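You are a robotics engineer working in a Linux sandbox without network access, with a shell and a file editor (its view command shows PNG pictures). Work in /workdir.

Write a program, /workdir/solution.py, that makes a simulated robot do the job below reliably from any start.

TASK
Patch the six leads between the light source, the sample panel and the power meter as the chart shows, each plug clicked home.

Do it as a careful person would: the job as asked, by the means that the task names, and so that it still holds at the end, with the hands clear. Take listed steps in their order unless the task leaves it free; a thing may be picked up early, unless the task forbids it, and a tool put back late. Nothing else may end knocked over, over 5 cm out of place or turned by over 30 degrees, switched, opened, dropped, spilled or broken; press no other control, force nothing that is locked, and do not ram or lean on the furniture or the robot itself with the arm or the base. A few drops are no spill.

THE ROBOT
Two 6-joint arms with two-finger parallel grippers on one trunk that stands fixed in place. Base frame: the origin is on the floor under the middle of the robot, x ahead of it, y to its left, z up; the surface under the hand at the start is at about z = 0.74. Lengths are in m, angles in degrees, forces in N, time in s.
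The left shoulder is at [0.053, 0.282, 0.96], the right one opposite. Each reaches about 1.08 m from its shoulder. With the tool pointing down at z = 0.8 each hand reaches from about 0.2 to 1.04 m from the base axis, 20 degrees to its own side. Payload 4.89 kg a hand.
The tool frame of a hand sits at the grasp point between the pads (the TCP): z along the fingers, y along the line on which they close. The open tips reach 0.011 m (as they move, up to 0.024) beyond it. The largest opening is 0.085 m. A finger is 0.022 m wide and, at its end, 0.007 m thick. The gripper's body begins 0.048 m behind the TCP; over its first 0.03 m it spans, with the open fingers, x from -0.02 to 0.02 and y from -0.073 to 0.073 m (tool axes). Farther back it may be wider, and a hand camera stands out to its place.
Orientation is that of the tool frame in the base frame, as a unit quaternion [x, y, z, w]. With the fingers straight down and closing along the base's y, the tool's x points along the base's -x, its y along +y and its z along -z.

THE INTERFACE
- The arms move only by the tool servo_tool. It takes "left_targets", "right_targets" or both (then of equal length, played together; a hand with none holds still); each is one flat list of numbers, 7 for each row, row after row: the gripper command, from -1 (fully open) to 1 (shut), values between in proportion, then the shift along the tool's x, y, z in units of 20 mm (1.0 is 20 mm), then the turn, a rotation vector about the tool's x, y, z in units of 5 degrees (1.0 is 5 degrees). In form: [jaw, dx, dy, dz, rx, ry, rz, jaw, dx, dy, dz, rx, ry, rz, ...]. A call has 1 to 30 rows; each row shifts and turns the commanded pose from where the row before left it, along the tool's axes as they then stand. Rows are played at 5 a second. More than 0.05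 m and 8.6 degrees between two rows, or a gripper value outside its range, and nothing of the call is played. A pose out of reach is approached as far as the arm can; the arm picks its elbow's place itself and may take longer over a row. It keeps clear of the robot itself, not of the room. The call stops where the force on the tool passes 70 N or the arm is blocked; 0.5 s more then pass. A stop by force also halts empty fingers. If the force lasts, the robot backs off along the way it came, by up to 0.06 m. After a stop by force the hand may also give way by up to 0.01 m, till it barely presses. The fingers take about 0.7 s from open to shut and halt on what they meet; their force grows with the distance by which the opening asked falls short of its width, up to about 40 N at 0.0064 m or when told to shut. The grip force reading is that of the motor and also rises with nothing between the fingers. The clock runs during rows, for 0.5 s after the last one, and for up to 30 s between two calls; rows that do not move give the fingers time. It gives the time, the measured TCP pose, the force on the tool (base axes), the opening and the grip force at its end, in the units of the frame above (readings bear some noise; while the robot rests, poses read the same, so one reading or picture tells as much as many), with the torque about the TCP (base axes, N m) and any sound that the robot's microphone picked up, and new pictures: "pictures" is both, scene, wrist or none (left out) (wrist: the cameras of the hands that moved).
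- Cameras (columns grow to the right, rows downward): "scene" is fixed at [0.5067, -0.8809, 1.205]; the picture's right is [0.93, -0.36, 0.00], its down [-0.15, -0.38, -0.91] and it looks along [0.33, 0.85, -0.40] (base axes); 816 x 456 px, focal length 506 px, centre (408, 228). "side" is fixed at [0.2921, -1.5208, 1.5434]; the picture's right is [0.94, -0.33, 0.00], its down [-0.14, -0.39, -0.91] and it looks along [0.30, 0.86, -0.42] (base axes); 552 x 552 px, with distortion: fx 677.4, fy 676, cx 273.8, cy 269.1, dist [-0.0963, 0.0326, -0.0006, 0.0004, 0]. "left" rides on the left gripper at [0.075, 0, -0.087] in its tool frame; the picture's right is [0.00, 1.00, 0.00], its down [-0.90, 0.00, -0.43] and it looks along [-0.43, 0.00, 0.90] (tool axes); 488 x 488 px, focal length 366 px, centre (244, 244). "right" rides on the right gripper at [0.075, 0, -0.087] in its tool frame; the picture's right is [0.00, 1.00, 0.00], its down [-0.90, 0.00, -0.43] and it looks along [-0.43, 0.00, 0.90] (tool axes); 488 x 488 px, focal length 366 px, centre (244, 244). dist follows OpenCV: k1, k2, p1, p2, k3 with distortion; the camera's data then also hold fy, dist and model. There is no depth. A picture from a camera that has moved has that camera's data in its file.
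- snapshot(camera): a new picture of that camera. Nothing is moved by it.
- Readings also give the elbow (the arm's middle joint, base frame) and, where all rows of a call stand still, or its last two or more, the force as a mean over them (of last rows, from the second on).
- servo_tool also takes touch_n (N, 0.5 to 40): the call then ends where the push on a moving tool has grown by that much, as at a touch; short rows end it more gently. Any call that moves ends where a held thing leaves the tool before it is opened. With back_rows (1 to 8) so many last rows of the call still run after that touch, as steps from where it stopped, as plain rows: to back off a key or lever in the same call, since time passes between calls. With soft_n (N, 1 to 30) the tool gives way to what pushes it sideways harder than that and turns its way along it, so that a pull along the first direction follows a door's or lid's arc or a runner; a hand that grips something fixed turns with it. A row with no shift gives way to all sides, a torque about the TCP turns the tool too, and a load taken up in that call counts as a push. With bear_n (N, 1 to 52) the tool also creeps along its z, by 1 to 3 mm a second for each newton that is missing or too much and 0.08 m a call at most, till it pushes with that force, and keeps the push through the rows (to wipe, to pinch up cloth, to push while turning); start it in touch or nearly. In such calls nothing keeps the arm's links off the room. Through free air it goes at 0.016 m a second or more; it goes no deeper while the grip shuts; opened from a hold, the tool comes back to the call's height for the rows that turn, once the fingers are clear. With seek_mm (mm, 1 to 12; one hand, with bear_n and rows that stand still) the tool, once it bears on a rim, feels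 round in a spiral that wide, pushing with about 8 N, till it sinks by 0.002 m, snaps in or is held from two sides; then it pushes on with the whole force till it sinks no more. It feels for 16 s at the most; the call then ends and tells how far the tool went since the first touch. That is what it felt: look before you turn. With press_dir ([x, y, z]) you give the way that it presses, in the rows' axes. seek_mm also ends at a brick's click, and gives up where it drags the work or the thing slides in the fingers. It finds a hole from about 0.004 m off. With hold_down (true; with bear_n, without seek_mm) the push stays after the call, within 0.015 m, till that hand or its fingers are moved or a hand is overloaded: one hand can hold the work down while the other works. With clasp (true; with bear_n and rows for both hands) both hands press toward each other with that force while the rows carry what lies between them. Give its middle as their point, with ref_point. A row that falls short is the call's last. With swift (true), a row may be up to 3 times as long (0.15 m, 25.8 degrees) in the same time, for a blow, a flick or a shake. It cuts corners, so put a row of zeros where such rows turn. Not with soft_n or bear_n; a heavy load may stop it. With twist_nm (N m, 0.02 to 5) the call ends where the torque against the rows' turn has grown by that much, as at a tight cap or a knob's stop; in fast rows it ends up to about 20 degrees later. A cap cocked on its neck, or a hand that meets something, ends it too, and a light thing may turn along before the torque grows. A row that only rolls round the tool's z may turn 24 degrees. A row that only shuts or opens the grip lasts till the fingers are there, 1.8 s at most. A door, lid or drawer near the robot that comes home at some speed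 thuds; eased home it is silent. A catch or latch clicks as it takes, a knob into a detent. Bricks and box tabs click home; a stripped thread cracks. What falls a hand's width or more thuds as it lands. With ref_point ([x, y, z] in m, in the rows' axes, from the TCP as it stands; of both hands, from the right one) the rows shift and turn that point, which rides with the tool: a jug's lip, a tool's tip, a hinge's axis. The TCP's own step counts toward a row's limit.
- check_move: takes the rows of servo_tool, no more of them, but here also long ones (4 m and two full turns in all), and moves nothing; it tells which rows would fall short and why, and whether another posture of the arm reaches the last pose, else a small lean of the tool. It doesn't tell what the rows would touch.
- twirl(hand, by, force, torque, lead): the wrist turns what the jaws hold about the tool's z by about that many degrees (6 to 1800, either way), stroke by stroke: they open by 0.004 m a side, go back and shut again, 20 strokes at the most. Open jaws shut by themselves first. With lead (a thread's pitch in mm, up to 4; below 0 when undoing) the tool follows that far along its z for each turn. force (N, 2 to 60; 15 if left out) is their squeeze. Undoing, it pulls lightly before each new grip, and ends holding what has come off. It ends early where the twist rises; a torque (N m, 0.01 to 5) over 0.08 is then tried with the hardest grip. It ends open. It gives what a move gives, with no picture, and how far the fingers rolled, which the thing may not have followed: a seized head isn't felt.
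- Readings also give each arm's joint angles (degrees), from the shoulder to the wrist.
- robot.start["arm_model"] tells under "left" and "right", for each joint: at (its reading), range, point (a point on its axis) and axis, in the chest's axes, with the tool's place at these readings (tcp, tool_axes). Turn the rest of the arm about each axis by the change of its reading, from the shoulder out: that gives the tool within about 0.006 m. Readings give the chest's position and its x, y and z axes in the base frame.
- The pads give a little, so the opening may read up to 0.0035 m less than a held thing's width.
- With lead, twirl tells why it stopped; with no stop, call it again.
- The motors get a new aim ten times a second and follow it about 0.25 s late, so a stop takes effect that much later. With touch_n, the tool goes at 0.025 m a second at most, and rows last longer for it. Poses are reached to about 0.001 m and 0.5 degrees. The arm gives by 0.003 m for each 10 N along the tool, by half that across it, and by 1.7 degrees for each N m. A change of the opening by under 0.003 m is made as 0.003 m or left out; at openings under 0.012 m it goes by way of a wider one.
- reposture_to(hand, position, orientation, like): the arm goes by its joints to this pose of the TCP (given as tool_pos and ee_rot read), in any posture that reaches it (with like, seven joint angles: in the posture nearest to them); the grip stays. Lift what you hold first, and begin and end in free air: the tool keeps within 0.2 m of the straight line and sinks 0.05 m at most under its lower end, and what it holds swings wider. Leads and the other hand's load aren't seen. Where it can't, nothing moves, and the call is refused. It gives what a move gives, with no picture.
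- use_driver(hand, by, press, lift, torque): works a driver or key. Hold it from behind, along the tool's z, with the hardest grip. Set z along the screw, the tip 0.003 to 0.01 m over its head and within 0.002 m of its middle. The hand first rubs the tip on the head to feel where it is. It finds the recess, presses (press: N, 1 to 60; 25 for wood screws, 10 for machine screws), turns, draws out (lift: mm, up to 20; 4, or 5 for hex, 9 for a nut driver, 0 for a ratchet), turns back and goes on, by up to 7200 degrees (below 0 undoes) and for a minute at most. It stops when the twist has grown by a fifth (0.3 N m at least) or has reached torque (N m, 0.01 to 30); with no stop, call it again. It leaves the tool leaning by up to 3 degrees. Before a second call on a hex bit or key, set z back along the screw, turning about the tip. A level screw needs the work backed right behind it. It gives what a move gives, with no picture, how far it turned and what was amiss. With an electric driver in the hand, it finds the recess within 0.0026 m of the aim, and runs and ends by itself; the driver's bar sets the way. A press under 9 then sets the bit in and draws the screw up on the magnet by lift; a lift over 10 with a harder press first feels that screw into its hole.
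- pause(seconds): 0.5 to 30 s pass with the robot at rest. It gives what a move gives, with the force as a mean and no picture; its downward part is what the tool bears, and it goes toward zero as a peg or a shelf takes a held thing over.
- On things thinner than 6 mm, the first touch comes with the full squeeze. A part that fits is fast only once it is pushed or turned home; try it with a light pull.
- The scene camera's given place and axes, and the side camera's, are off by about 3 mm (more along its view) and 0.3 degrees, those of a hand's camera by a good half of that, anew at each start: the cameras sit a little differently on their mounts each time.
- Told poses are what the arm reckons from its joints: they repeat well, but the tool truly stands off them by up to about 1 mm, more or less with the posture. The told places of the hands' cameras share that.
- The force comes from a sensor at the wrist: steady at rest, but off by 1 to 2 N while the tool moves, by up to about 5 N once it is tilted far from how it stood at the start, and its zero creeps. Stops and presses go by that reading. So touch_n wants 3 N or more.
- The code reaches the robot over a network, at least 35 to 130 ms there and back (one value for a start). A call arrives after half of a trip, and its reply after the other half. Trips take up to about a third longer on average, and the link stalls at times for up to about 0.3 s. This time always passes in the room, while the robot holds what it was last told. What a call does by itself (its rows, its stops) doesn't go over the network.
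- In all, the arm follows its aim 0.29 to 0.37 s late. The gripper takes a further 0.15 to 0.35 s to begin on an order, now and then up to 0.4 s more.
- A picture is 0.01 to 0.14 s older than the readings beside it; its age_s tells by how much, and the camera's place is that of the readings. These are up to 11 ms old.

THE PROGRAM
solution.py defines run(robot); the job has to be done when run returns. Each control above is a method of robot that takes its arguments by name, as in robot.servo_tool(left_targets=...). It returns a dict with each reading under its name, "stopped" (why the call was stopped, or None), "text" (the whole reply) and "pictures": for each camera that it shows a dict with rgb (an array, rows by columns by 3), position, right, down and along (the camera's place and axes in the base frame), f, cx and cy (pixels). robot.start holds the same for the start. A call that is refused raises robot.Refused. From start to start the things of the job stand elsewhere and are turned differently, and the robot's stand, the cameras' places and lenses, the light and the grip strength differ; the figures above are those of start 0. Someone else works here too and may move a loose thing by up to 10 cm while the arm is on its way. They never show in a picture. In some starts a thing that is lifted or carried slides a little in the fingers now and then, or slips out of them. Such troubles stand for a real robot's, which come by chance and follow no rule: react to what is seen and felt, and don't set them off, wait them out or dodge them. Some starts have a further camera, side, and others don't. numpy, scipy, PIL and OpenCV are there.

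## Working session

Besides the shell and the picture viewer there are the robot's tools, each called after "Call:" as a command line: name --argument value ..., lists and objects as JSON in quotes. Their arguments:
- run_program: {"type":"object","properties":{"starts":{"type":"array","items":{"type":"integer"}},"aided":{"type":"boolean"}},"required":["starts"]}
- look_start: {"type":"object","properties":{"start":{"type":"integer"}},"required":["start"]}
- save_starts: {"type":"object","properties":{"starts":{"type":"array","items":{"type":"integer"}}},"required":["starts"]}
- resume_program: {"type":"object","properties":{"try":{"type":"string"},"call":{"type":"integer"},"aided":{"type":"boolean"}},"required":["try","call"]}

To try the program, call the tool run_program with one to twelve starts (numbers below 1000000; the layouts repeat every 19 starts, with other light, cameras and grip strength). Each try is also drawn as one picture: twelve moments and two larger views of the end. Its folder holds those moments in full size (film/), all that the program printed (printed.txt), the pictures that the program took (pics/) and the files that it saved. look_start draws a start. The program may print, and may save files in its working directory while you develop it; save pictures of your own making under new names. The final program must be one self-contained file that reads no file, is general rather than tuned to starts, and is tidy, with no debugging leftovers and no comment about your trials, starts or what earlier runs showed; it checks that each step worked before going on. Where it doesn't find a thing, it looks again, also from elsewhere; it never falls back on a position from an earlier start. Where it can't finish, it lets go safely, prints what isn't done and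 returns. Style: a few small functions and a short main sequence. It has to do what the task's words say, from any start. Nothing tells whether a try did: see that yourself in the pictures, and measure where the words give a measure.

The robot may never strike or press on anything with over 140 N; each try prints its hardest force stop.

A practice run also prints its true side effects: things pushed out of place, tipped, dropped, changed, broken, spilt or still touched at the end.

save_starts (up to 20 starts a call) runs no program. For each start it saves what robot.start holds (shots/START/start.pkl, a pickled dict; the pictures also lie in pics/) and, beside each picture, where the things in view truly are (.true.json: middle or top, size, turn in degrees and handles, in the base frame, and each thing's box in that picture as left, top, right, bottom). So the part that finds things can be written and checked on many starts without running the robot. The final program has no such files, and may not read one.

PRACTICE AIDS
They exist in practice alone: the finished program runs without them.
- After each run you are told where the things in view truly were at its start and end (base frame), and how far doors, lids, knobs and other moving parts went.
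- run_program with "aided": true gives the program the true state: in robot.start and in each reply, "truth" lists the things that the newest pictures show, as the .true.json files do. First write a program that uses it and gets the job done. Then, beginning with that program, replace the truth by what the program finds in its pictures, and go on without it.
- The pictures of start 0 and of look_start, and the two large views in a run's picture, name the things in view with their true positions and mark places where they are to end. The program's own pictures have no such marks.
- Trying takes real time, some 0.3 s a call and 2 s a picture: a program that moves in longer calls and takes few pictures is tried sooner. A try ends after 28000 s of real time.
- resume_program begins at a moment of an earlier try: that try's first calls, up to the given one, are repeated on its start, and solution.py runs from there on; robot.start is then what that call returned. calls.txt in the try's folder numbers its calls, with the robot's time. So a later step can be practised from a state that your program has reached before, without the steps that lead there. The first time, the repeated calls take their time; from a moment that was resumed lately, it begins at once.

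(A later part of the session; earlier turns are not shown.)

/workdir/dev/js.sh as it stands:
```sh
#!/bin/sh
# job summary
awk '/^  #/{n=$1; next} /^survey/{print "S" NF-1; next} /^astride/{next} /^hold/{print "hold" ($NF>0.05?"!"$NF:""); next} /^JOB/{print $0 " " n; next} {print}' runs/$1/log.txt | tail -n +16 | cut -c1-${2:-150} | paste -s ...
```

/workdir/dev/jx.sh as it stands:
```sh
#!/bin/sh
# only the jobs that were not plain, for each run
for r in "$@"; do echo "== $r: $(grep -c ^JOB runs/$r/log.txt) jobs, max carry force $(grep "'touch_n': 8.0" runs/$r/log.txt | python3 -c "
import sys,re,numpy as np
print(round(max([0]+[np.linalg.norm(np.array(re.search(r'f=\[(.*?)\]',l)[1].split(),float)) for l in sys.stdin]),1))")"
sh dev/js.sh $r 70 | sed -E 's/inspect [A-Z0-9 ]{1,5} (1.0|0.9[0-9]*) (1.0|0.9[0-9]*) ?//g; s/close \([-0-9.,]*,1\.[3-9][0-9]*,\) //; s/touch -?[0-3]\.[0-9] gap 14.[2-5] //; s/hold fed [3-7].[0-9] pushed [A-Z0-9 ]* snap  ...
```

```bash
cd /workdir; cat dev/p2_plugs.py
```

```text
@dataclass
class Plug:
    """A lying plug (or a stretch of its lead): its middle and the heading of its tip."""
    colour: str
    place: np.ndarray
    yaw: float
    score: float = 0.0

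    def points(self, along, across):
        """A grid of points on the level of its axis, given in mm from its middle."""
        along, across = (grid.reshape(-1, 1) / 1000 for grid in np.meshgrid(along, across))
        return self.place + along * heading(self.yaw) + across * heading(self.yaw + 90.0)

    def moved(self, along):
        return replace(self, place=self.place + along * heading(self.yaw))

    def distance(self, other):
        return np.linalg.norm(self.place - other.place)


def pattern(*patches):
    """Points (along, across, above; mm) and weights for patches given by two spans, a height and a weight."""
    rows = []
    for along, across, height, weight in patches:
        patch = [(a, side * b, height) for a in np.arange(along[0], along[1] + 1, 2)
                 for b in np.linspace(*across, 3) for side in (-1, 1)]
        rows += [(*point, weight / len(patch)) for point in patch]
    return np.array(rows)


COLOUR_PATTERN = pattern(((-10, 18), (0, 5), 5.5, 0.6), ((-8, 16), (0, 6), 0, 0.4), ((-8, 16), (8, 12), 0, -0.5),
                         ((20, 28), (0, 4), 5, -0.3), ((-18, -12), (0, 2), 4.5, -0.15), ((-40, -34), (0, 1), -1, 0.15))
DARK_PATTERN = pattern(((20, 30), (0, 5), 4.5, 0.4), ((-28, -12), (0, 2), 2, 0.4),
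                       ((-28, -18), (6, 8), 0, -0.3), ((37, 41), (0, 3), 0, -0.2))


class BenchMap:
    """A part of the bench as if seen from straight above, in cells of 1 mm."""

    def __init__(self, view, low, high):
        self.view, self.corner = view, np.r_[low, BENCH + PLUG_HEIGHT / 2]
        x, y = np.meshgrid(*(np.arange(a, b, 0.001) for a, b in zip(low, high)), indexing="ij")
        pixels = view.pixels(np.dstack([x, y, np.full_like(x, self.corner[2])])).astype(np.float32)
        rgb = cv2.remap(view.rgb, pixels, None, cv2.INTER_LINEAR, borderValue=(0.8, 0.8, 0.8))
        self.colours = {name: cv2.GaussianBlur(layer, (0, 0), 1.0) for name, layer in colour_maps(rgb).items()}
        self.vivid = np.sum(list(self.colours.values()), axis=0)
        value = rgb.max(2)
        ground = cv2.morphologyEx(value, cv2.MORPH_CLOSE, np.ones((27, 27)))
        self.dark = cv2.GaussianBlur(np.clip((0.7 - value / ground) / 0.25, 0, 1), (0, 0), 1.0) * (1 - self.vivid)

    def values(self, layer, points):
        """The layer where these points appear in it."""
        eye = self.view.eye
        flat = eye + (points - eye) * ((self.corner[2] - eye[2]) / (points[:, 2:] - eye[2]))
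        return map_coordinates(layer, (flat - self.corner)[:, :2].T * 1000, order=1)

    def match(self, plug):
        """How well the map shows a plug at this pose."""
        axes = np.array([heading(plug.yaw), heading(plug.yaw + 90.0), UP]) / 1000
        return sum(self.values(layer, plug.place + marks[:, :3] @ axes) @ marks[:, 3]
                   for layer, marks in ((self.colours[plug.colour], COLOUR_PATTERN), (self.dark, DARK_PATTERN)))

    def fit(self, colour, cell):
        """The best pose for a plug whose housing lies at this cell."""
        def plug_at(pose):
            return Plug(colour, self.corner + np.r_[pose[:2], 0] / 1000, wrap(3 * pose[2])).moved(-0.004)

        def misfit(pose):
            return -self.match(plug_at(pose))

        rough = min((np.r_[cell, yaw / 3] for yaw in range(0, 360, 10)), key=misfit)
        best = min((minimize(misfit, pose, method="Nelder-Mead",
                             options={"initial_simplex": pose + 3 * np.eye(4, 3), "xatol": 0.15, "fatol": 0.002})
                    for pose in (rough, rough + [0, 0, 60])), key=lambda result: result.fun)
        return replace(plug_at(best.x), score=-best.fun)

    def plugs(self, colour):
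        """The plugs of one colour that are wholly in view, the clearest first."""
        solid, found = cv2.GaussianBlur(self.colours[colour], (0, 0), 6.0), []
        for _ in range(6):
            if solid.max() < 0.40:
                break
            cell = np.unravel_index(np.argmax(solid), solid.shape)
            plug = self.fit(colour, cell)
            cv2.circle(solid, (int(cell[1]), int(cell[0])), 13, 0.0, -1)
            ends = self.view.pixels(plug.points([-28, 28], [0])) - self.view.middle
            if plug.score > 0.85 and np.abs(ends).max() < self.view.middle[0]:
                found.append(plug)
        found.sort(key=lambda plug: -plug.score)
        return [plug for k, plug in enumerate(found) if all(plug.distance(better) > 0.013 for better in found[:k])]

    def strangers(self, plug, along, across, above=0.004):
        """The share that other leads cover of a patch on or beside the plug (a span and offsets in mm)."""
        points = plug.points(np.arange(*along), across) + above * UP
        return np.mean(self.values(self.vivid, points) - self.values(self.colours[plug.colour], points))

    def crossed(self, plug):
        """Whether another cable lies over the plug's housing, or over its boot and close along its side."""
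        beside = max(self.strangers(plug, (-11, 12), side * np.array([7, 8.5, 10]), 0.002) for side in (-1, 1))
        return (self.strangers(plug, (-9, 18), [-4, -2, 0, 2, 4], PLUG_HEIGHT / 2) > 0.04
                or beside > 0.45 and self.strangers(plug, (-40, -11), [-2, 0, 2]) > 0.03)

    def cable(self, plug):
        """Stretches of the plug's cable, with their distance ahead of its middle."""
        here = plug.moved(-0.031)
        for step in range(1, 30):
            ways = [replace(here, yaw=here.yaw + turn).moved(-0.005) for turn in (0, -8, 8, -16, 16, -27, 27, -40, 40)]
            seen = [self.values(self.colours[plug.colour], way.points([-9, -6, -3, 0, 3], [0])).mean() for way in ways]
            if max(seen) < 0.15:
                return
            here = ways[int(np.argmax(seen - 0.015 * np.arange(len(ways))))]
            if step % 3 == 0:
                yield -0.031 - 0.005 * step, here

    def grasps(self, plug):
        """The ways to take hold of a plug: by its housing to carry it, else by its boot, nose or cable to slide it."""
        found = [Grasp(plug, 0.0, plug.yaw, STRADDLE, LEAN, 15, cost=2.5 * self.crossed(plug))]
        ends = [(-0.024, plug.moved(-0.024), 0.014, 27, 0.5), (0.031, plug.moved(0.031), 0.017, 27, 0.6)]
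        for along, part, gap, most_roll, cost in ends + [(along, part, STRADDLE, 9, 3 - along) for along, part in self.cable(plug)]:
            clutter = 2 * self.strangers(part, (-11, 12), [-3, 0, 3]) + self.strangers(part, (-11, 12), [-13, -10, -7, 7, 10, 13])
            found.append(Grasp(part, along, wrap(2 * part.yaw) / 2, gap, 0.0, most_roll, cost=cost + clutter))
        return found


@dataclass
class Grasp:
    """The fingers astride a part of a lying lead that is this far (along) ahead of its plug's middle."""
    part: Plug
    along: float
    yaw: float
    gap: float
    lean: float
    most_roll: int = 0
    roll: float = 0.0
    cost: float = 0.0

    def pose(self, height):
        """The tool's pose with the fingers' lowest corner this high over the bench."""
        axes, down = frame(self.yaw, self.lean, self.roll), frame(self.yaw, 0.0, self.roll)[:, 2]
        corner = np.abs(axes[2, :2]) @ [FINGER_HALF, self.gap / 2 + FINGER_THICK]
        tips = self.part.place + down / down[2] * (BENCH + height + corner - self.part.place[2])
        tips[:2] += 0.002 * down[:2]  # rolled, the lower finger is to meet the part first
        return tips - FINGERTIP * axes[:, 2], (self.yaw, self.lean, self.roll)

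    def carried(self, plug, spot):
        """The same grasp once the plug has been taken to another spot."""
        turn = Rotation.from_euler("z", wrap(spot.yaw - plug.yaw), degrees=True)
        return replace(self, part=replace(self.part, place=spot.place + turn.apply(self.part.place - plug.place)),
                       yaw=self.yaw + wrap(spot.yaw - plug.yaw))


def by_housing(plug, most_roll=0):
    return Grasp(plug, 0.0, plug.yaw, STRADDLE, LEAN, most_roll)


@dataclass
class Hold:
    """How a plug sits in the fingers: its middle in tool axes, and the lean of the tool that makes it level."""
    middle: np.ndarray
    lean: float

    def point(self, along, across=0.0, above=0.0):
        return self.middle + np.array([along, across, above]) @ frame(0.0, self.lean)

    def pose(self, tip, yaw):
        """The tool's pose that puts the plug's tip there, level and pointing along yaw."""
        return tip - frame(yaw, self.lean) @ self.point(PLUG_TIP), (yaw, self.lean)

    def fit_to_insert(self):
        ahead = (frame(0.0, self.lean) @ (self.middle - [0.0, 0.0, FINGERTIP]))[0]
        return -0.004 < ahead < 0.012 and 4.0 < self.lean < 28.0


def measure_hold(hand, view, colour, expected):
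    """The hold as the picture shows it; None if the plug is gone or another cable hangs on its nose."""
    def pixel(hold, *mark):
        return view.pixels(hand.position + hand.axes @ hold.point(*mark))

    def hold_at(change):
        return Hold(expected.point(0.0015 * change[0], 0.0, 0.001 * change[1]), expected.lean + 4.0 * change[2])

    column = int(round(pixel(expected, 0.0)[0]))
    strip = view.rgb[:, column - 2:column + 3].mean(1, keepdims=True)
    coloured, light = colour_maps(strip)[colour][:, 0] > 0.5, (2 * strip.max(2) - strip.min(2))[:, 0]
    runs = np.flatnonzero(np.diff(np.r_[0, coloured | (light > 0.75), 0])).reshape(-1, 2)
    housings = [run for run in runs if 235 < run[0] < 340 and 35 < run[1] - run[0] < 95 and coloured[slice(*run)].mean() > 0.25]
    if not housings:
        LOGV("no hold", runs.tolist())  #DEV
        return None
    rows = [row - 5 + falling_edge(sign * light[row - 5:row + 5]) for row, sign in zip(housings[0], (-1, 1))]
    edges = [(-0.0105, 0.0, 0.0051), (0.018, 0.0, 0.0052)]
    fit = least_squares(lambda change: np.r_[np.subtract([pixel(hold_at(change), *edge)[1] for edge in edges], rows), change],
                        np.zeros(3))
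    hold, maps = hold_at(fit.x), colour_maps(view.rgb)
    nose = np.array([pixel(hold, along, across, 0.004) for along in np.arange(0.02, 0.028, 0.001) for across in (-0.003, 0.0, 0.003)])
    foreign = map_coordinates(sum(maps.values()) - maps[colour], nose.T[::-1], order=1).mean()
    LOGV("hold", colour, np.round(rows, 1), fit.x * [1.5, 1, 4], fit.fun[:2], f"foreign {foreign:.3f}")  #DEV
    return hold if foreign < 0.12 else None
```

```bash
cd /workdir; cat dev/p3_job.py; cat dev/devlog.py; cat dev/build.sh
```

```text
# ---------------------------------------------------------------- the station

@dataclass
class Port:
    name: str
    places: dict  # as each hand sees it
    yaw: float = 0.0
    colour: str = ""
    filled: bool = False
    clicked: bool = False

    @property
    def place(self):
        return np.mean(list(self.places.values()), axis=0)

    def ahead(self, hand, distance):
        """The point this far in front of the socket."""
        seen = self.places.get(hand.name, self.place)
        return np.r_[seen[:2], BENCH + PORT_HEIGHT] - distance * heading(self.yaw)


def group_sockets(seen):
    """The twelve ports from left to right, from each hand's sightings; None unless they make up the three boxes."""
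    sideways = np.sort([place[1] for places in seen.values() for place in places])[::-1]
    groups = np.split(sideways, np.flatnonzero(np.diff(sideways) < -PORT_PITCH / 2) + 1)
    if len(groups) != len(PORT_NAMES):
        return None
    ports = []
    for name, group in zip(PORT_NAMES, groups):
        near = {hand: [place for place in places if group[-1] <= place[1] <= group[0]] for hand, places in seen.items()}
        ports.append(Port(name, {hand: np.median(places, axis=0) for hand, places in near.items() if places}))
    for box in (ports[:3], ports[3:9], ports[9:]):
        row = box[0].place - box[-1].place
        if abs(np.linalg.norm(row) - PORT_PITCH * (len(box) - 1)) > 0.01:
            return None
        for port in box:
            port.yaw = np.degrees(np.arctan2(-row[0], row[1]))
    return ports


def find_ports(hands):
    """Look along the fronts of the boxes with both hands, from other distances too if need be."""
    seen = {hand.name: [] for hand in hands}
    for forward in (0.76, 0.81, 0.70):
        for hand, other in (hands, hands[::-1]):
            other.park()
            hand.set_gap(WIDE)
            views = [hand.look((np.array([forward, hand.side * y - 0.08, 0.93]), (0.0, 35.0))) for y in (0.34, 0.19, 0.04)]
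            calibrate(hand, views)
            seen[hand.name] += [place for view in views for place in find_sockets(view)]
        ports = group_sockets(seen)
        if ports:
            LOGV(*(f"{port.name} {port.yaw:.1f} {port.places}\n" for port in ports))  #DEV
            return ports
    raise Stuck("the twelve sockets were not found")


def assign_colours(hand, ports):
    middle = np.mean([port.place for port in ports], axis=0)
    for back, aside, lean in ((0.13, 0.03, 65), (0.17, -0.06, 62), (0.17, 0.12, 62), (0.09, 0.0, 68), (0.22, 0.03, 70)):
        colours = read_chart(hand.look((np.array([middle[0] - back, middle[1] + aside, 1.0]), (0.0, lean))))
        if colours:
            for port, colour in zip(ports, colours):
                port.colour = colour
            return
    raise Stuck("the chart could not be read")


class Station:
    """The ports, what was last seen of the loose plugs in front of them, and what has been tried."""

    def __init__(self, ports):
        self.ports = ports
        self.face = min(port.place[0] for port in ports)
        self.middle = np.mean([port.place[1] for port in ports])
        self.plugs, self.maps, self.tried, self.last = [], [], [], None

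    def open_ports(self, colour=None):
        return [port for port in self.ports if not port.filled and colour in (None, port.colour)]

    def others(self, plug):
        return [other for other in self.plugs if other.colour != plug.colour or other.distance(plug) > 0.015]

    def tries(self, colour):
        return sum(grasp.part.colour == colour for grasp in self.tried)

    def map_around(self, view, place, size):
        return BenchMap(view, place[:2] - size, np.minimum(place[:2] + size, [self.face + 0.006, np.inf]))

    def loose_plugs(self, bench, colour):
        """The map's plugs of this colour, without those that sit in a port."""
        seated = [bench.view.meet(bench.view.pixels(port.place - 0.02 * heading(port.yaw)), bench.corner, UP)
                  for port in self.ports if port.filled and port.colour == colour]
        return [plug for plug in bench.plugs(colour) if all(np.linalg.norm(plug.place - spot) > 0.015 for spot in seated)]

    def survey(self, hand):
        """Find the loose plugs from above; look from further places as long as some are missing."""
        self.plugs, self.maps = [], []
        hand.set_gap(WIDE)
        for back, aside, roll in ((0.19, 0.0, 0), (0.19, 0.0, -22), (0.19, 0.0, 22), (0.28, 0.1 * hand.side, 0)):
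            spot = np.array([self.face - back, self.middle + aside, 1.11])
            while not hand.reaches(spot, (0.0, 0.0, roll)):
                spot[1] += 0.02 * hand.side
            view = hand.look((spot, (0.0, 0.0, roll + np.degrees(np.arctan2(self.middle + aside - spot[1], 0.45)))))
            self.maps.append(self.map_around(view, np.array([self.face, self.middle]), np.array([0.36, 0.55])))
            for colour in HUES:
                known = [plug for plug in self.plugs if plug.colour == colour]
                wanted = len(self.open_ports(colour)) - len(known)
                if wanted:
                    self.plugs += [plug for plug in self.loose_plugs(self.maps[-1], colour)
                                   if all(plug.distance(other) > 0.015 for other in known)][:wanted]
            if len(self.plugs) == len(self.open_ports()):
                break
        LOGV("survey", *(f"{p.colour[0]}({p.place[0]:.3f},{p.place[1]:.3f},{p.yaw:.0f},{p.score:.1f})" for p in self.plugs))  #DEV

    def has_room(self, grasp, loose=()):
        """Whether the gripper fits there beside the boxes, the seated plugs and these loose ones."""
        position, angles = grasp.pose(0.0)
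        points = position + (GRIPPER + np.sign(GRIPPER) * [0.0, (grasp.gap - STRADDLE) / 2, 0.0]) @ frame(*angles).T
        hit = (points[:, 0] > self.face - 0.0015) & (points[:, 2] < BENCH + BOX_HEIGHT)
        for port in self.ports:
            offset = points - port.place
            hit |= port.filled & (offset[:, 0] > -0.055) & (np.abs(offset[:, 1]) < 0.012) & (offset[:, 2] < 0.009)
        for plug in loose:
            along, across, above = np.array([heading(plug.yaw), heading(plug.yaw + 90.0), UP]) @ (points - plug.place).T
            half = np.interp(along, [-0.025, -0.012, -0.01, PLUG_TIP], [0.002, 0.004, 0.007, 0.007], 0.0, 0.0)
            hit |= (np.abs(across) < half) & (above < 0.8 * half)
        return not hit.any()

    def fitted(self, hand, grasp, loose, spare):
        """The grasp, rolled just enough away from the boxes; None if it has no room or is out of reach."""
        for roll in range(0, grasp.most_roll + 1, 3):
            rolled = replace(grasp, roll=-roll * np.sign(grasp.yaw))
            if self.has_room(rolled, loose):
                return rolled if all(hand.reaches(*rolled.pose(height), spare) for height in (0.0, HOVER)) else None
        return None

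    def best_grasp(self, hand, plug, grasps, spare=0.0):
        """The most promising of these grasps that the hand can make; what failed in the same place counts against one."""
        def failures(grasp):
            return sum(old.along == grasp.along and old.part.distance(grasp.part) < 0.008 for old in self.tried)

        ranked = sorted((replace(grasp, cost=grasp.cost + 0.8 * failures(grasp)) for grasp in grasps), key=lambda grasp: grasp.cost)
        return next(filter(None, (self.fitted(hand, grasp, self.others(plug), spare) for grasp in ranked)), None)

    def best_spot(self, plug, spots, usable, effort=1.0):
        """The clearest and nearest of these places for the plug, among those that are usable."""
        def cost(spot):
            patch = spot.points(np.arange(-35, 40, 3), np.arange(-18, 19, 3))
            patch = patch[np.linalg.norm(patch - plug.moved(0.004).place, axis=1) > 0.02]
            return (2 * max(bench.values(bench.vivid, patch).mean() for bench in self.maps) + effort * spot.distance(plug)
                    + abs(wrap(spot.yaw - plug.yaw)) / 1000 + 0.3 * sum(spot.distance(other) < 0.05 for other in others))

        others = self.others(plug)
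        on_bench = [spot for spot in spots if 0.06 < self.face - spot.place[0] < BENCH_DEPTH - 0.055]
        return next((spot for spot in sorted(on_bench, key=cost) if self.has_room(by_housing(spot), others) and usable(spot)), None)

    def free_spot(self, plug, hands, yaws):
        """A clear place for a held plug where all these hands can take it."""
        spots = [replace(plug, place=np.array([self.face - back, self.middle + aside, plug.place[2]]), yaw=yaw)
                 for back in np.arange(0.08, 0.215, 0.015) for aside in np.arange(-0.34, 0.35, 0.02) for yaw in yaws]
        spot = self.best_spot(plug, spots, lambda spot: all(hand.reaches(*by_housing(spot).pose(HOVER), 0.015) for hand in hands))
        return spot or replace(plug, place=np.r_[self.face - 0.15, plug.place[1:]])


# ---------------------------------------------------------------- handling loose plugs

def close_look(hand, station, plug, grasp):
    """The plug as seen from just above it (None if it is no longer there), and the map around it."""
    over = replace(grasp, part=plug)
    hand.set_gap(STRADDLE)
    bench = station.map_around(hand.look(over.pose(HOVER + 0.05), over.pose(HOVER)), plug.place, 0.08)
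    same = [seen for seen in station.loose_plugs(bench, plug.colour)
            if seen.distance(plug) < 0.02 and abs(wrap(seen.yaw - plug.yaw)) < 20]
    LOGV("close", *(f"({p.place[0]:.4f},{p.place[1]:.4f},{p.yaw:.1f},{p.score:.2f},{bench.crossed(p)})" for p in same))  #DEV
    return (same[0] if same else None), bench


def take(hand, grasp, level):
    """Feel for the bench astride the part and shut the fingers this high over it; whether they hold it then."""
    slope = abs(np.sin(np.radians(grasp.roll)))
    hand.set_gap(grasp.gap)
    hand.move(grasp.pose(HOVER), grasp.pose(HOVER if grasp.roll else 0.02))
    hand.move(grasp.pose(-0.003), touch_n=4)
    landed = hand.position[2] - grasp.pose(0.0)[0][2]
    LOGV("touch", round(landed * 1000, 1))  #DEV
    if landed < 0.006:
        hand.move(grasp.pose(max(level - slope * (grasp.gap / 2 + FINGER_THICK), landed + 0.0005) - 0.003 * slope))
        grasp.roll and DEVPIC(hand)  #DEV
        hand.grip(0.0)
        LOGV("gap", round(hand.gap * 1000, 1))  #DEV
    return hand.holds


def let_go(hand, gap=STRADDLE + 0.002):
    hand.grip(gap)
    hand.shift(-0.07 * frame(hand.angles[0], 0.0, hand.angles[2])[:, 2])


def lifted(hand, station):
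    """The first pose of a carry: above the seated plugs and away from the boxes."""
    return np.array([min(hand.position[0], station.face - 0.07), hand.position[1], BENCH + 0.09]), hand.angles


def pull_clear(hand, station, bench, plug):
    """Draw the held plug out from under cables that lie over its nose or its boot."""
    start, forward, ahead = hand.position, heading(plug.yaw), by_housing(plug.moved(0.05))
    if bench.strangers(plug, (19, 29), [-2, 0, 2]) > 0.08:
        LOGV("back out")  #DEV
        hand.carry((start + 0.002 * UP - 0.033 * forward, hand.angles))
    if (bench.strangers(plug, (-60, -7), [-2, 0, 2]) > 0.025 and ahead.part.place[0] < station.face - 0.06
            and station.has_room(ahead) and hand.reaches(*ahead.pose(0.0))):
        LOGV("draw on")  #DEV
        hand.carry((hand.position + 0.01 * UP, hand.angles), (start + 0.012 * UP + 0.05 * forward, hand.angles))


def lay_down(hand, station, hold, spot):
    tip = spot.moved(PLUG_TIP).place
    path = [hold.pose(tip + height * UP, spot.yaw) for height in (0.06, 0.014)]
    hand.carry(lifted(hand, station), *path)
    hand.move(hold.pose(tip - 0.003 * UP, spot.yaw), touch_n=3)
    let_go(hand)
    station.last = spot


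def put_back(hand, station):
    """Set down whatever the fingers hold, clear of the boxes."""
    if hand.holds:
        hand.shift([min(0.0, station.face - 0.115 - hand.position[0]), 0.0, 0.0], touch_n=15)
        hand.shift(UP * (BENCH + FINGERTIP - hand.position[2]), touch_n=3)
    let_go(hand)


def slide(hand, hands, station, plug, grasp, crossed):
    """Slide a plug along the bench to a place nearby where it can be picked up, out from under a cable if need be."""
    def usable(spot):
        end, outward = grasp.carried(plug, spot), np.sign(grasp.along) * heading(grasp.part.yaw)
        return (any(other.reaches(*by_housing(spot).pose(HOVER), 0.015) for other in hands)
                and hand.reaches(*end.pose(HOVER)) and station.has_room(end)
                and end.part.place[0] > station.face - BENCH_DEPTH + 0.015
                and (not crossed and grasp.along > -0.03 or (end.part.place - grasp.part.place) @ outward > 0.04))

    spots = [replace(plug, place=plug.place + by * heading(way), yaw=yaw) for by in (0.02, 0.032, 0.045, 0.06, 0.08, 0.11)
             for way in range(0, 360, 20) for yaw in {plug.yaw, np.clip(plug.yaw, -95.0, 95.0)}]
    spot = station.best_spot(plug, spots, usable, effort=6.0)
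    LOGV("slide", spot and f"({spot.place[0]:.3f},{spot.place[1]:.3f},{spot.yaw:.0f})")  #DEV
    if spot:
        hand.move(grasp.pose(HOVER + 0.03))
        if take(hand, grasp, 0.003 if grasp.along > -0.03 else 0.0):
            height = hand.position[2] - grasp.pose(0.0)[0][2] + 0.002
            hand.move(grasp.pose(height), grasp.carried(plug, spot).pose(height), step=0.006, touch_n=12)
            station.last = spot
        let_go(hand, grasp.gap + 0.002)


def roll_flat(hand, station, plug):
    """Take a plug that lies on its side by its upper edge, and tip it over in a clear place."""
    hand.grip(STRADDLE)
    hand.shift(0.004 * UP)
    hand.grip(0.0)
    station.last = spot = station.free_spot(plug, [hand], [0.0])
    spot.place[0] = min(spot.place[0], station.face - 0.11)
    angles = (0.0, LEAN, 48.0 * (-1) ** station.tries(plug.colour))
    foot = spot.place - frame(*angles) @ [0.0, 0.0, FINGERTIP]
    hand.carry(lifted(hand, station), (foot + 0.07 * UP, angles[:2]), (foot + 0.03 * UP, angles))
    hand.move((foot, angles), touch_n=3)
    hand.shift(0.002 * UP)
    hand.grip(PLUG_HEIGHT + 0.005)
    hand.move((hand.position - 0.02 * hand.axes[:, 2], angles), (hand.position + 0.09 * UP, angles[:2]), step=0.01)


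# ---------------------------------------------------------------- plugging in

def press_home(hand, port):
    """Push a plug that sticks in its socket the rest of the way, with the fingers behind its housing."""
    behind = port.ahead(hand, 0.056) - 0.003 * UP - frame(port.yaw, LEAN) @ [0.0, 0.0, FINGERTIP]
    hand.set_gap(STRADDLE)
    hand.move((behind + 0.07 * UP, (port.yaw, LEAN)), (behind + 0.02 * UP, (port.yaw, LEAN)))
    hand.move((behind, (port.yaw, LEAN)), touch_n=6)
    hand.grip(0.009)
    hand.shift(0.032 * heading(port.yaw), step=0.002, touch_n=40)
    hand.shift(-(0.003 if hand.reply["stopped"] else 0.018) * heading(port.yaw))
    let_go(hand)


def push_in(hand, hold, port, seek):
    """Feed the held plug into the socket and push, harder each time, till it latches; how deep its tip is then."""
    def tip():
        return hand.position + hand.axes @ hold.point(PLUG_TIP)

    def depth():
        return (tip() - port.ahead(hand, 0.0)) @ forward

    forward = heading(port.yaw)
    hand.move(*(hold.pose(port.ahead(hand, distance), port.yaw) for distance in (0.013, -0.007)), step=0.003, touch_n=12)
    LOGV("fed", round(depth() * 1000, 1))  #DEV
    if -0.004 < depth() < 0.003:
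        hand.play([[0.0] * 6] * 3, bear_n=10, seek_mm=seek, press_dir=(forward @ hand.axes).tolist())
        LOGV("sought", round(depth() * 1000, 1))  #DEV
    for goal in (0.017, 0.0215, 0.026):
        if depth() < 0.002 or "snap" in hand.heard:
            break
        hand.move(hold.pose(tip() + (goal - depth()) * forward, port.yaw), step=0.003, touch_n=40)
        LOGV("pushed", port.name, hand.heard, round(depth() * 1000, 1))  #DEV
        if not hand.reply["stopped"]:
            hand.shift((depth() - goal) * forward)
    return depth()


def insert(hand, station, hold, port):
    """Carry the held plug to its port and click it home; lay it down again if it won't go in."""
    waiting = port.ahead(hand, 0.03) + 0.02 * UP
    path = [lifted(hand, station), hold.pose(waiting - 0.025 * heading(port.yaw), port.yaw)]
    for seek in (4, 7):
        hand.carry(*path, hold.pose(waiting, port.yaw))
        seen = measure_hold(hand, hand.look(), port.colour, hold)
        if not seen or not seen.fit_to_insert():
            break
        hold, hand.heard = seen, ""
        port.filled = push_in(hand, hold, port, seek) > 0.007 or "snap" in hand.heard
        if port.filled:
            let_go(hand)
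            if "snap" not in hand.heard:
                LOGV("press home")  #DEV
                press_home(hand, port)
            port.clicked = "snap" in hand.heard
            return
        path = [(hand.position - 0.025 * heading(port.yaw), hand.angles)]
    lying = Plug(port.colour, np.r_[hand.position[:2], BENCH + PLUG_HEIGHT / 2], port.yaw)
    lay_down(hand, station, hold, station.free_spot(lying, [hand], [0.0]))


def inspect(hands, station):
    """Look at the seated plugs: press home one that stands out, and count a port as open if its plug is gone."""
    for box in (station.ports[:3], station.ports[3:6], station.ports[6:9], station.ports[9:]):
        hand, other = sorted(hands, key=lambda hand: -hand.side * (box[1].place[1] + 0.07))
        other.park()
        hand.set_gap(WIDE)
        view = hand.look((box[1].ahead(hand, 0.07) + 0.12 * UP, (0.0, 25.0)))
        maps = colour_maps(view.rgb)
        for port in box:
            top = Plug(port.colour, port.ahead(hand, 0.0) + UP * PLUG_HEIGHT / 2, port.yaw)
            front, body = (map_coordinates(maps[port.colour], view.pixels(top.points(np.arange(*span), [-3, 0, 3])).T[::-1], order=1).mean()
                           for span in ((-7, -3), (-27, -11)))
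            LOGV("inspect", port.name, round(front, 2), round(body, 2))  #DEV
            if body < 0.3:
                port.filled = port.clicked = False
            elif front < 0.3 or not port.clicked:
                hand.heard = ""
                press_home(hand, port)
                port.filled, port.clicked = True, port.clicked or "snap" in hand.heard


# ---------------------------------------------------------------- the job

def serves(hand, port):
    return hand.reaches(port.place + [-0.02, 0.0, 0.03], (port.yaw, LEAN))


def choose(station, hands):
    """The next plug, its port, the hand and the grasp, or None.

    First comes a plug that was just moved, then those at the bench's edge and beside the boxes, then lead by lead
    from the front, since the loop of a lead sweeps over what lies before it.
    """
    def direct(plug, port, hands):
        return any(hand.reaches(*by_housing(plug).pose(HOVER)) and serves(hand, port) for hand in hands)

    options = []
    for plug in station.plugs:
        others, ports, clearance = station.others(plug), station.open_ports(plug.colour), station.face - plug.place[0]
        grasps = max(station.maps, key=lambda bench: bench.match(plug)).grasps(plug)
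        slipping = station.face - plug.moved(-0.09).place[0] > BENCH_DEPTH
        urgency = (clearance < 0.09) * (1.0 - 9 * clearance) + 0.8 * slipping + clearance
        if station.last and station.last.colour == plug.colour:
            urgency += 0.15 + 0.9 * (station.last.distance(plug) < 0.03)
        for hand in hands:
            grasp = station.tries(plug.colour) < MOST_TRIES and station.best_grasp(hand, plug, grasps, spare=0.007)
            for port in ports if grasp else ():
                buried = sum(other.place[0] > station.face - 0.1 and abs(other.place[1] - port.place[1]) < 0.04 for other in others)
                relays = (not serves(hand, port)) + sum(not direct(mate, rest, hands) for mate in others if mate.colour == plug.colour
                                                        for rest in ports if rest is not port)
                cost = (0.1 * grasp.cost + 0.08 * bool(grasp.along) + 0.25 * buried + 0.08 * relays + 0.05 * abs(plug.place[1] - port.place[1])
                        + 0.1 * max(station.tries(plug.colour) - 6, 0) - 0.02 * hand.side * plug.place[1] - urgency)
                options.append((cost, plug, port, hand, grasp))
    return min(options, key=lambda option: option[0])[1:] if options else None


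def deliver(hand, hands, station, bench, plug, port, square):
    """Plug in the plug just taken, or lay it where it can be taken better; take it back if its cable catches."""
    hold = Hold((plug.place - hand.position) @ hand.axes * [1, 0, 1], hand.angles[1])
    try:
        pull_clear(hand, station, bench, plug)
        if square and serves(hand, port):
            insert(hand, station, hold, port)
            station.last = station.last or replace(plug, place=port.place)
        else:
            LOGV("relay")  #DEV
            takers = [hand] if serves(hand, port) else hands
            lay_down(hand, station, hold, station.free_spot(plug, takers, [plug.yaw, plug.yaw / 2, 0.0]))
    except Interrupted as trouble:
        LOGV("snag", trouble)  #DEV
        if not hand.holds:
            raise
        lay_down(hand, station, hold, station.free_spot(plug, [hand], [plug.yaw]))


def work_on(station, hands, plug, port, hand, grasp):
    """One step toward patching a port: free the plug, turn it flat, hand it on or plug it in."""
    LOGV("JOB", plug.colour, port.name, hand.name, round(grasp.along, 3), grasp.roll)  #DEV
    hands[hand is hands[0]].park()
    planned, bench, station.last = grasp, None, None
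    if grasp.along > -0.03:
        plug, bench = close_look(hand, station, plug, grasp)
        grasp = plug and station.best_grasp(hand, plug, bench.grasps(plug))
    station.tried.append(grasp or planned)
    if not grasp:
        return
    LOGV("grasp", round(grasp.along, 3), grasp.roll)  #DEV
    if grasp.along:
        slide(hand, hands, station, plug, grasp, bench and bench.crossed(plug))
    elif not take(hand, grasp, 0.0035) or not PLUG_HEIGHT - 0.001 < hand.gap < PLUG_WIDTH + 0.003:
        let_go(hand)
    elif hand.gap < PLUG_WIDTH - 0.001:
        LOGV("roll")  #DEV
        roll_flat(hand, station, plug)
    else:
        deliver(hand, hands, station, bench, plug, port, square=not grasp.roll and hand.gap < PLUG_WIDTH + 0.00067)


def patch_all(station, hands):
    """Patch the open ports for as long as a plug can be found and reached."""
    hand = hands[1]
    while station.open_ports():
        station.survey(hand)
        job = choose(station, hands)
        if not job:
            return
        hand = job[2]
        try:
            work_on(station, hands, *job)
        except Interrupted as trouble:
            LOGV("interrupted", trouble)  #DEV
            put_back(hand, station)


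def run(robot):
    hands, ports = [Hand(robot, "left"), Hand(robot, "right")], []
    try:
        ports = find_ports(hands)
        assign_colours(hands[1], ports)
        station = Station(ports)
        for _ in range(3):
            patch_all(station, hands)
            inspect(hands, station)
            if not station.open_ports():
                break
    except (Stuck, Interrupted) as trouble:
        print("Stopped:", trouble)
    for hand in hands:
        with suppress(Interrupted):
            hand.set_gap(max(hand.gap, STRADDLE))
            hand.park()
    missing = [port.name for port in ports if not port.clicked] if ports else PORT_NAMES
    print("Not patched: " + ", ".join(missing) if missing else "All six leads are patched.")


np.set_printoptions(precision=4, suppress=True, linewidth=200)
_LOGFILE = open('log.txt', 'w')
def LOGV(*a):
    print(*a, file=_LOGFILE, flush=True)
def LOG(hand, n, options):
    r = hand.reply
    extra = [l for l in r['text'].split('\n') if not l.startswith(('left', 'right', 'chest', 't:'))]
    LOG.calls += 1
    LOGV(f"  #{LOG.calls} t={r['t']} {hand.name[0]} n={n} p={hand.position} a={hand.angles.round(1)} f={hand.force} g={hand.gap*1000:.1f}",
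          {k: v for k, v in options.items() if k != 'press_dir'} or '', 'PIC' if r.get('pictures') else '',
          ' | '.join(e.replace('the force on the tool changed by as much as was asked; the commanded pose now lies on the row\'s line, as far along as the tool got','TOUCH')[:260] for e in extra), r.get('heard') or '')
LOG.calls = 0

def DEVPIC(hand):
    hand.play([[0.0] * 6], picture=True); LOGV("astride")
cd /workdir && cat dev/p1_core.py dev/p2_plugs.py dev/p3_job.py dev/devlog.py > solution.py && python3 -c "compile(open('solution.py').read(),'s','exec')"
```

```bash
cd /workdir; ls runs; cat dev/lg.sh; sh dev/lg.sh 014_start19 280 305 330
```

```text
002_start0
003_start0
004_start0
005_start0
006_start0
007_start0
008_start0
009_start1
009_start13
009_start17
009_start3
009_start4
009_start6
009_start7
009_start9
010_start0
010_start1
010_start3
010_start4
011_start1
011_start3
011_start6
011_start7
012_start12
012_start17
012_start3
012_start6
013_start10
013_start12
013_start17
013_start2
013_start3
013_start5
013_start6
013_start8
014_start11
014_start14
014_start15
014_start16
014_start18
014_start19
014_start20
014_start23
014_start26
014_start31
014_start36
014_start55
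# usage: lg.sh rundir from to
awk -v a=$2 -v b=$3 '/^  #/{n=substr($1,2)+0} n>=a&&n<=b' runs/$1/log.txt | sed -e 's/stopped in row \([0-9]*\) ([a-z]* hand)/STOP\1/' -e 's/  */ /g' | sed "s,stops so far: [0-9]*\, the hardest at [0-9]* N,," | cut -c1-${4:-230}
 #280 t=723.1 r n=1 p=[ 0.7672 -0.0316 0.8631] a=[45.6 -0. 0. ] f=[-0.5 -0.2 -1.1] g=19.7  
 #281 t=724.4 r n=3 p=[ 0.768 -0.0303 0.784 ] a=[45.6 0. 0.1] f=[-0.2 -0.6 -0.2] g=13.7  
 #282 t=725.9 r n=1 p=[ 0.7677 -0.031 0.7748] a=[45.6 0.1 -0. ] f=[ 0.2 0.3 -1.2] g=13.7 {'touch_n': 4}  | STOP1: TOUCH 
touch 11.1
 #283 t=727.4 r n=1 p=[ 0.7675 -0.0309 0.7751] a=[45.6 0.1 -0. ] f=[-0.4 0. -0.8] g=16.8  
 #284 t=728.5 r n=2 p=[ 0.7671 -0.0307 0.8454] a=[45.6 0.1 -0. ] f=[-0.2 0. -1.3] g=16.8  
 #285 t=730.9 r n=8 p=[ 0.7146 -0.1004 1.1095] a=[ 0.3 0.5 -0. ] f=[-0.5 0.1 -1.2] g=84.7 PIC  
survey r(0.748,-0.044,-138,0.9)
JOB red 2 OUT right 0.0 -0.0
 #286 t=736.2 r n=22 p=[ 0.7494 -0.0416 0.8349] a=[-137.8 10.3 -0.4] f=[-0.8 -0.3 -0.6] g=18.7 PIC  
close (0.7478,-0.0435,-138.5,1.14,True)
grasp 0.031 0.0
slide (0.691,-0.064,-95)
 #287 t=741.7 r n=23 p=[ 0.7246 -0.0634 0.8641] a=[41.5 -0. 0. ] f=[ 0. 0.3 -0.8] g=18.7  
 #288 t=743.0 r n=3 p=[ 0.7244 -0.0643 0.7834] a=[41.4 -0.1 0. ] f=[-0.8 0.3 -0.8] g=18.7  
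 #289 t=744.7 r n=1 p=[ 0.7246 -0.0641 0.7662] a=[41.4 -0.1 0. ] f=[-0.9 0.1 0.3] g=18.7 {'touch_n': 4}  | STOP1: TOUCH 
touch 2.5
 #290 t=745.6 r n=1 p=[ 0.7243 -0.0641 0.7664] a=[41.5 0.2 -0.4] f=[-0.5 0.3 -0.2] g=18.7  
 #291 t=747.2 r n=1 p=[ 0.7244 -0.0641 0.7666] a=[41.9 0.2 -0.4] f=[0.1 0.7 0. ] g=11.5  
gap 11.5
 #292 t=750.0 r n=9 p=[ 0.6888 -0.0946 0.7689] a=[84.6 0.2 -0.1] f=[ 0.8 1.1 -1. ] g=11.5 {'touch_n': 12}  
 #293 t=751.3 r n=1 p=[ 0.6891 -0.0948 0.7677] a=[84.5 0.2 -0.1] f=[ 0.4 0.7 -0.5] g=19.2  
 #294 t=752.4 r n=2 p=[ 0.689 -0.0948 0.8379] a=[84.5 0.3 -0.1] f=[ 0.2 -0.2 -1.5] g=19.2  
 #295 t=754.5 r n=13 p=[ 0.7085 -0.0819 0.9658] a=[43.1 1.8 3.5] f=[ 0.7 -0.2 -2.4] g=84.7 PIC  | STOP8: the force on the tool passed its limit at 98 N (the readings are from after the stop); the commanded pose is now the measured one 
 #296 t=758.9 r n=12 p=[ 0.5744 -0.5774 1.0342] a=[-0.3 0.2 -0.5] f=[-1.1 0.4 -1. ] g=84.7  
```

```bash
cd /workdir; sh dev/jx.sh 014_start19; ls runs/014_start19; cat runs/014_start19/printed.txt; tail -5 runs/014_start19/calls.txt | cut -c1-300
```

```text
== 014_start19: 27 jobs, max carry force 2.3
purple C left -0.024 -24.0 #10 grasp -0.024 -24.0 slide (0.827,0.123,-101) touch -0.4 gap 7.7 S12 
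purple C left -0.024 27.0 #22 grasp -0.024 27.0 slide (0.827,0.120,-88) touch -0.7 gap 7.7 S12 
orange 1 IN right 0.0 -3.0 #46 grasp 0.0 -3.0 relay S11 
purple 3 IN left 0.0 3.0 #72 grasp 0.0 3.0 relay S10 
green Y right #166 close (0.7905,-0.3132,99.7,1.18,True) grasp -0.024 -0.0 slide (0.729,-0.365,95) touch 2.9 gap 8.4 S4 
green Y right -0.024 -0.0 #179 draw on OK S3 
orange B left 0.031 -27.0 #207 close S2 
orange B right -0.024 0.0 #210 close (0.8112,-0.1099,71.1,1.25,) touch 4.3 gap 14.4 relay S2 
orange B left #221 close (0.7276,-0.1314,77.4,1.33,True) grasp -0.024 0.0 slide (0.698,-0.183,77) touch 8.0 S2 
orange B left #229 close (0.7281,-0.1312,76.8,1.36,True) grasp -0.024 0.0 slide (0.706,-0.170,77) touch 6.5 S2 
orange B left #236 close (0.7286,-0.1297,77.0,1.39,True) touch 2.9 gap 15.1 draw on relay S2 
orange B left 0.031 0.0 #247 grasp 0.031 0.0 slide (0.708,-0.012,83) touch 4.6 gap 11.5 S2 
red 2 OUT right 0.031 0.0 #271 close S1 
red 2 OUT right -0.024 0.0 #274 close S1 
red 2 OUT right 0.031 0.0 #276 close S1 
red 2 OUT right -0.024 0.0 #278 close (0.7506,-0.0483,-134.3,1.37,True) grasp -0.024 0.0 slide (0.793,-0.033,-134) touch 11.1 S1 
red 2 OUT right #285 close (0.7478,-0.0435,-138.5,1.14,True) grasp 0.031 0.0 slide (0.691,-0.064,-95) touch 2.5 gap 11.5
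calls.txt
film.png
log.txt
printed.txt
solution.py
Stopped: stopped in row 8 (right hand): the force on the tool passed its limit at 98 N (the readings are from after the stop); the commanded pose is now the measured one
Not patched: 2 OUT
292 750.0 s servo_tool
293 751.3 s servo_tool
294 752.4 s servo_tool
295 754.5 s servo_tool
296 758.9 s servo_tool
```

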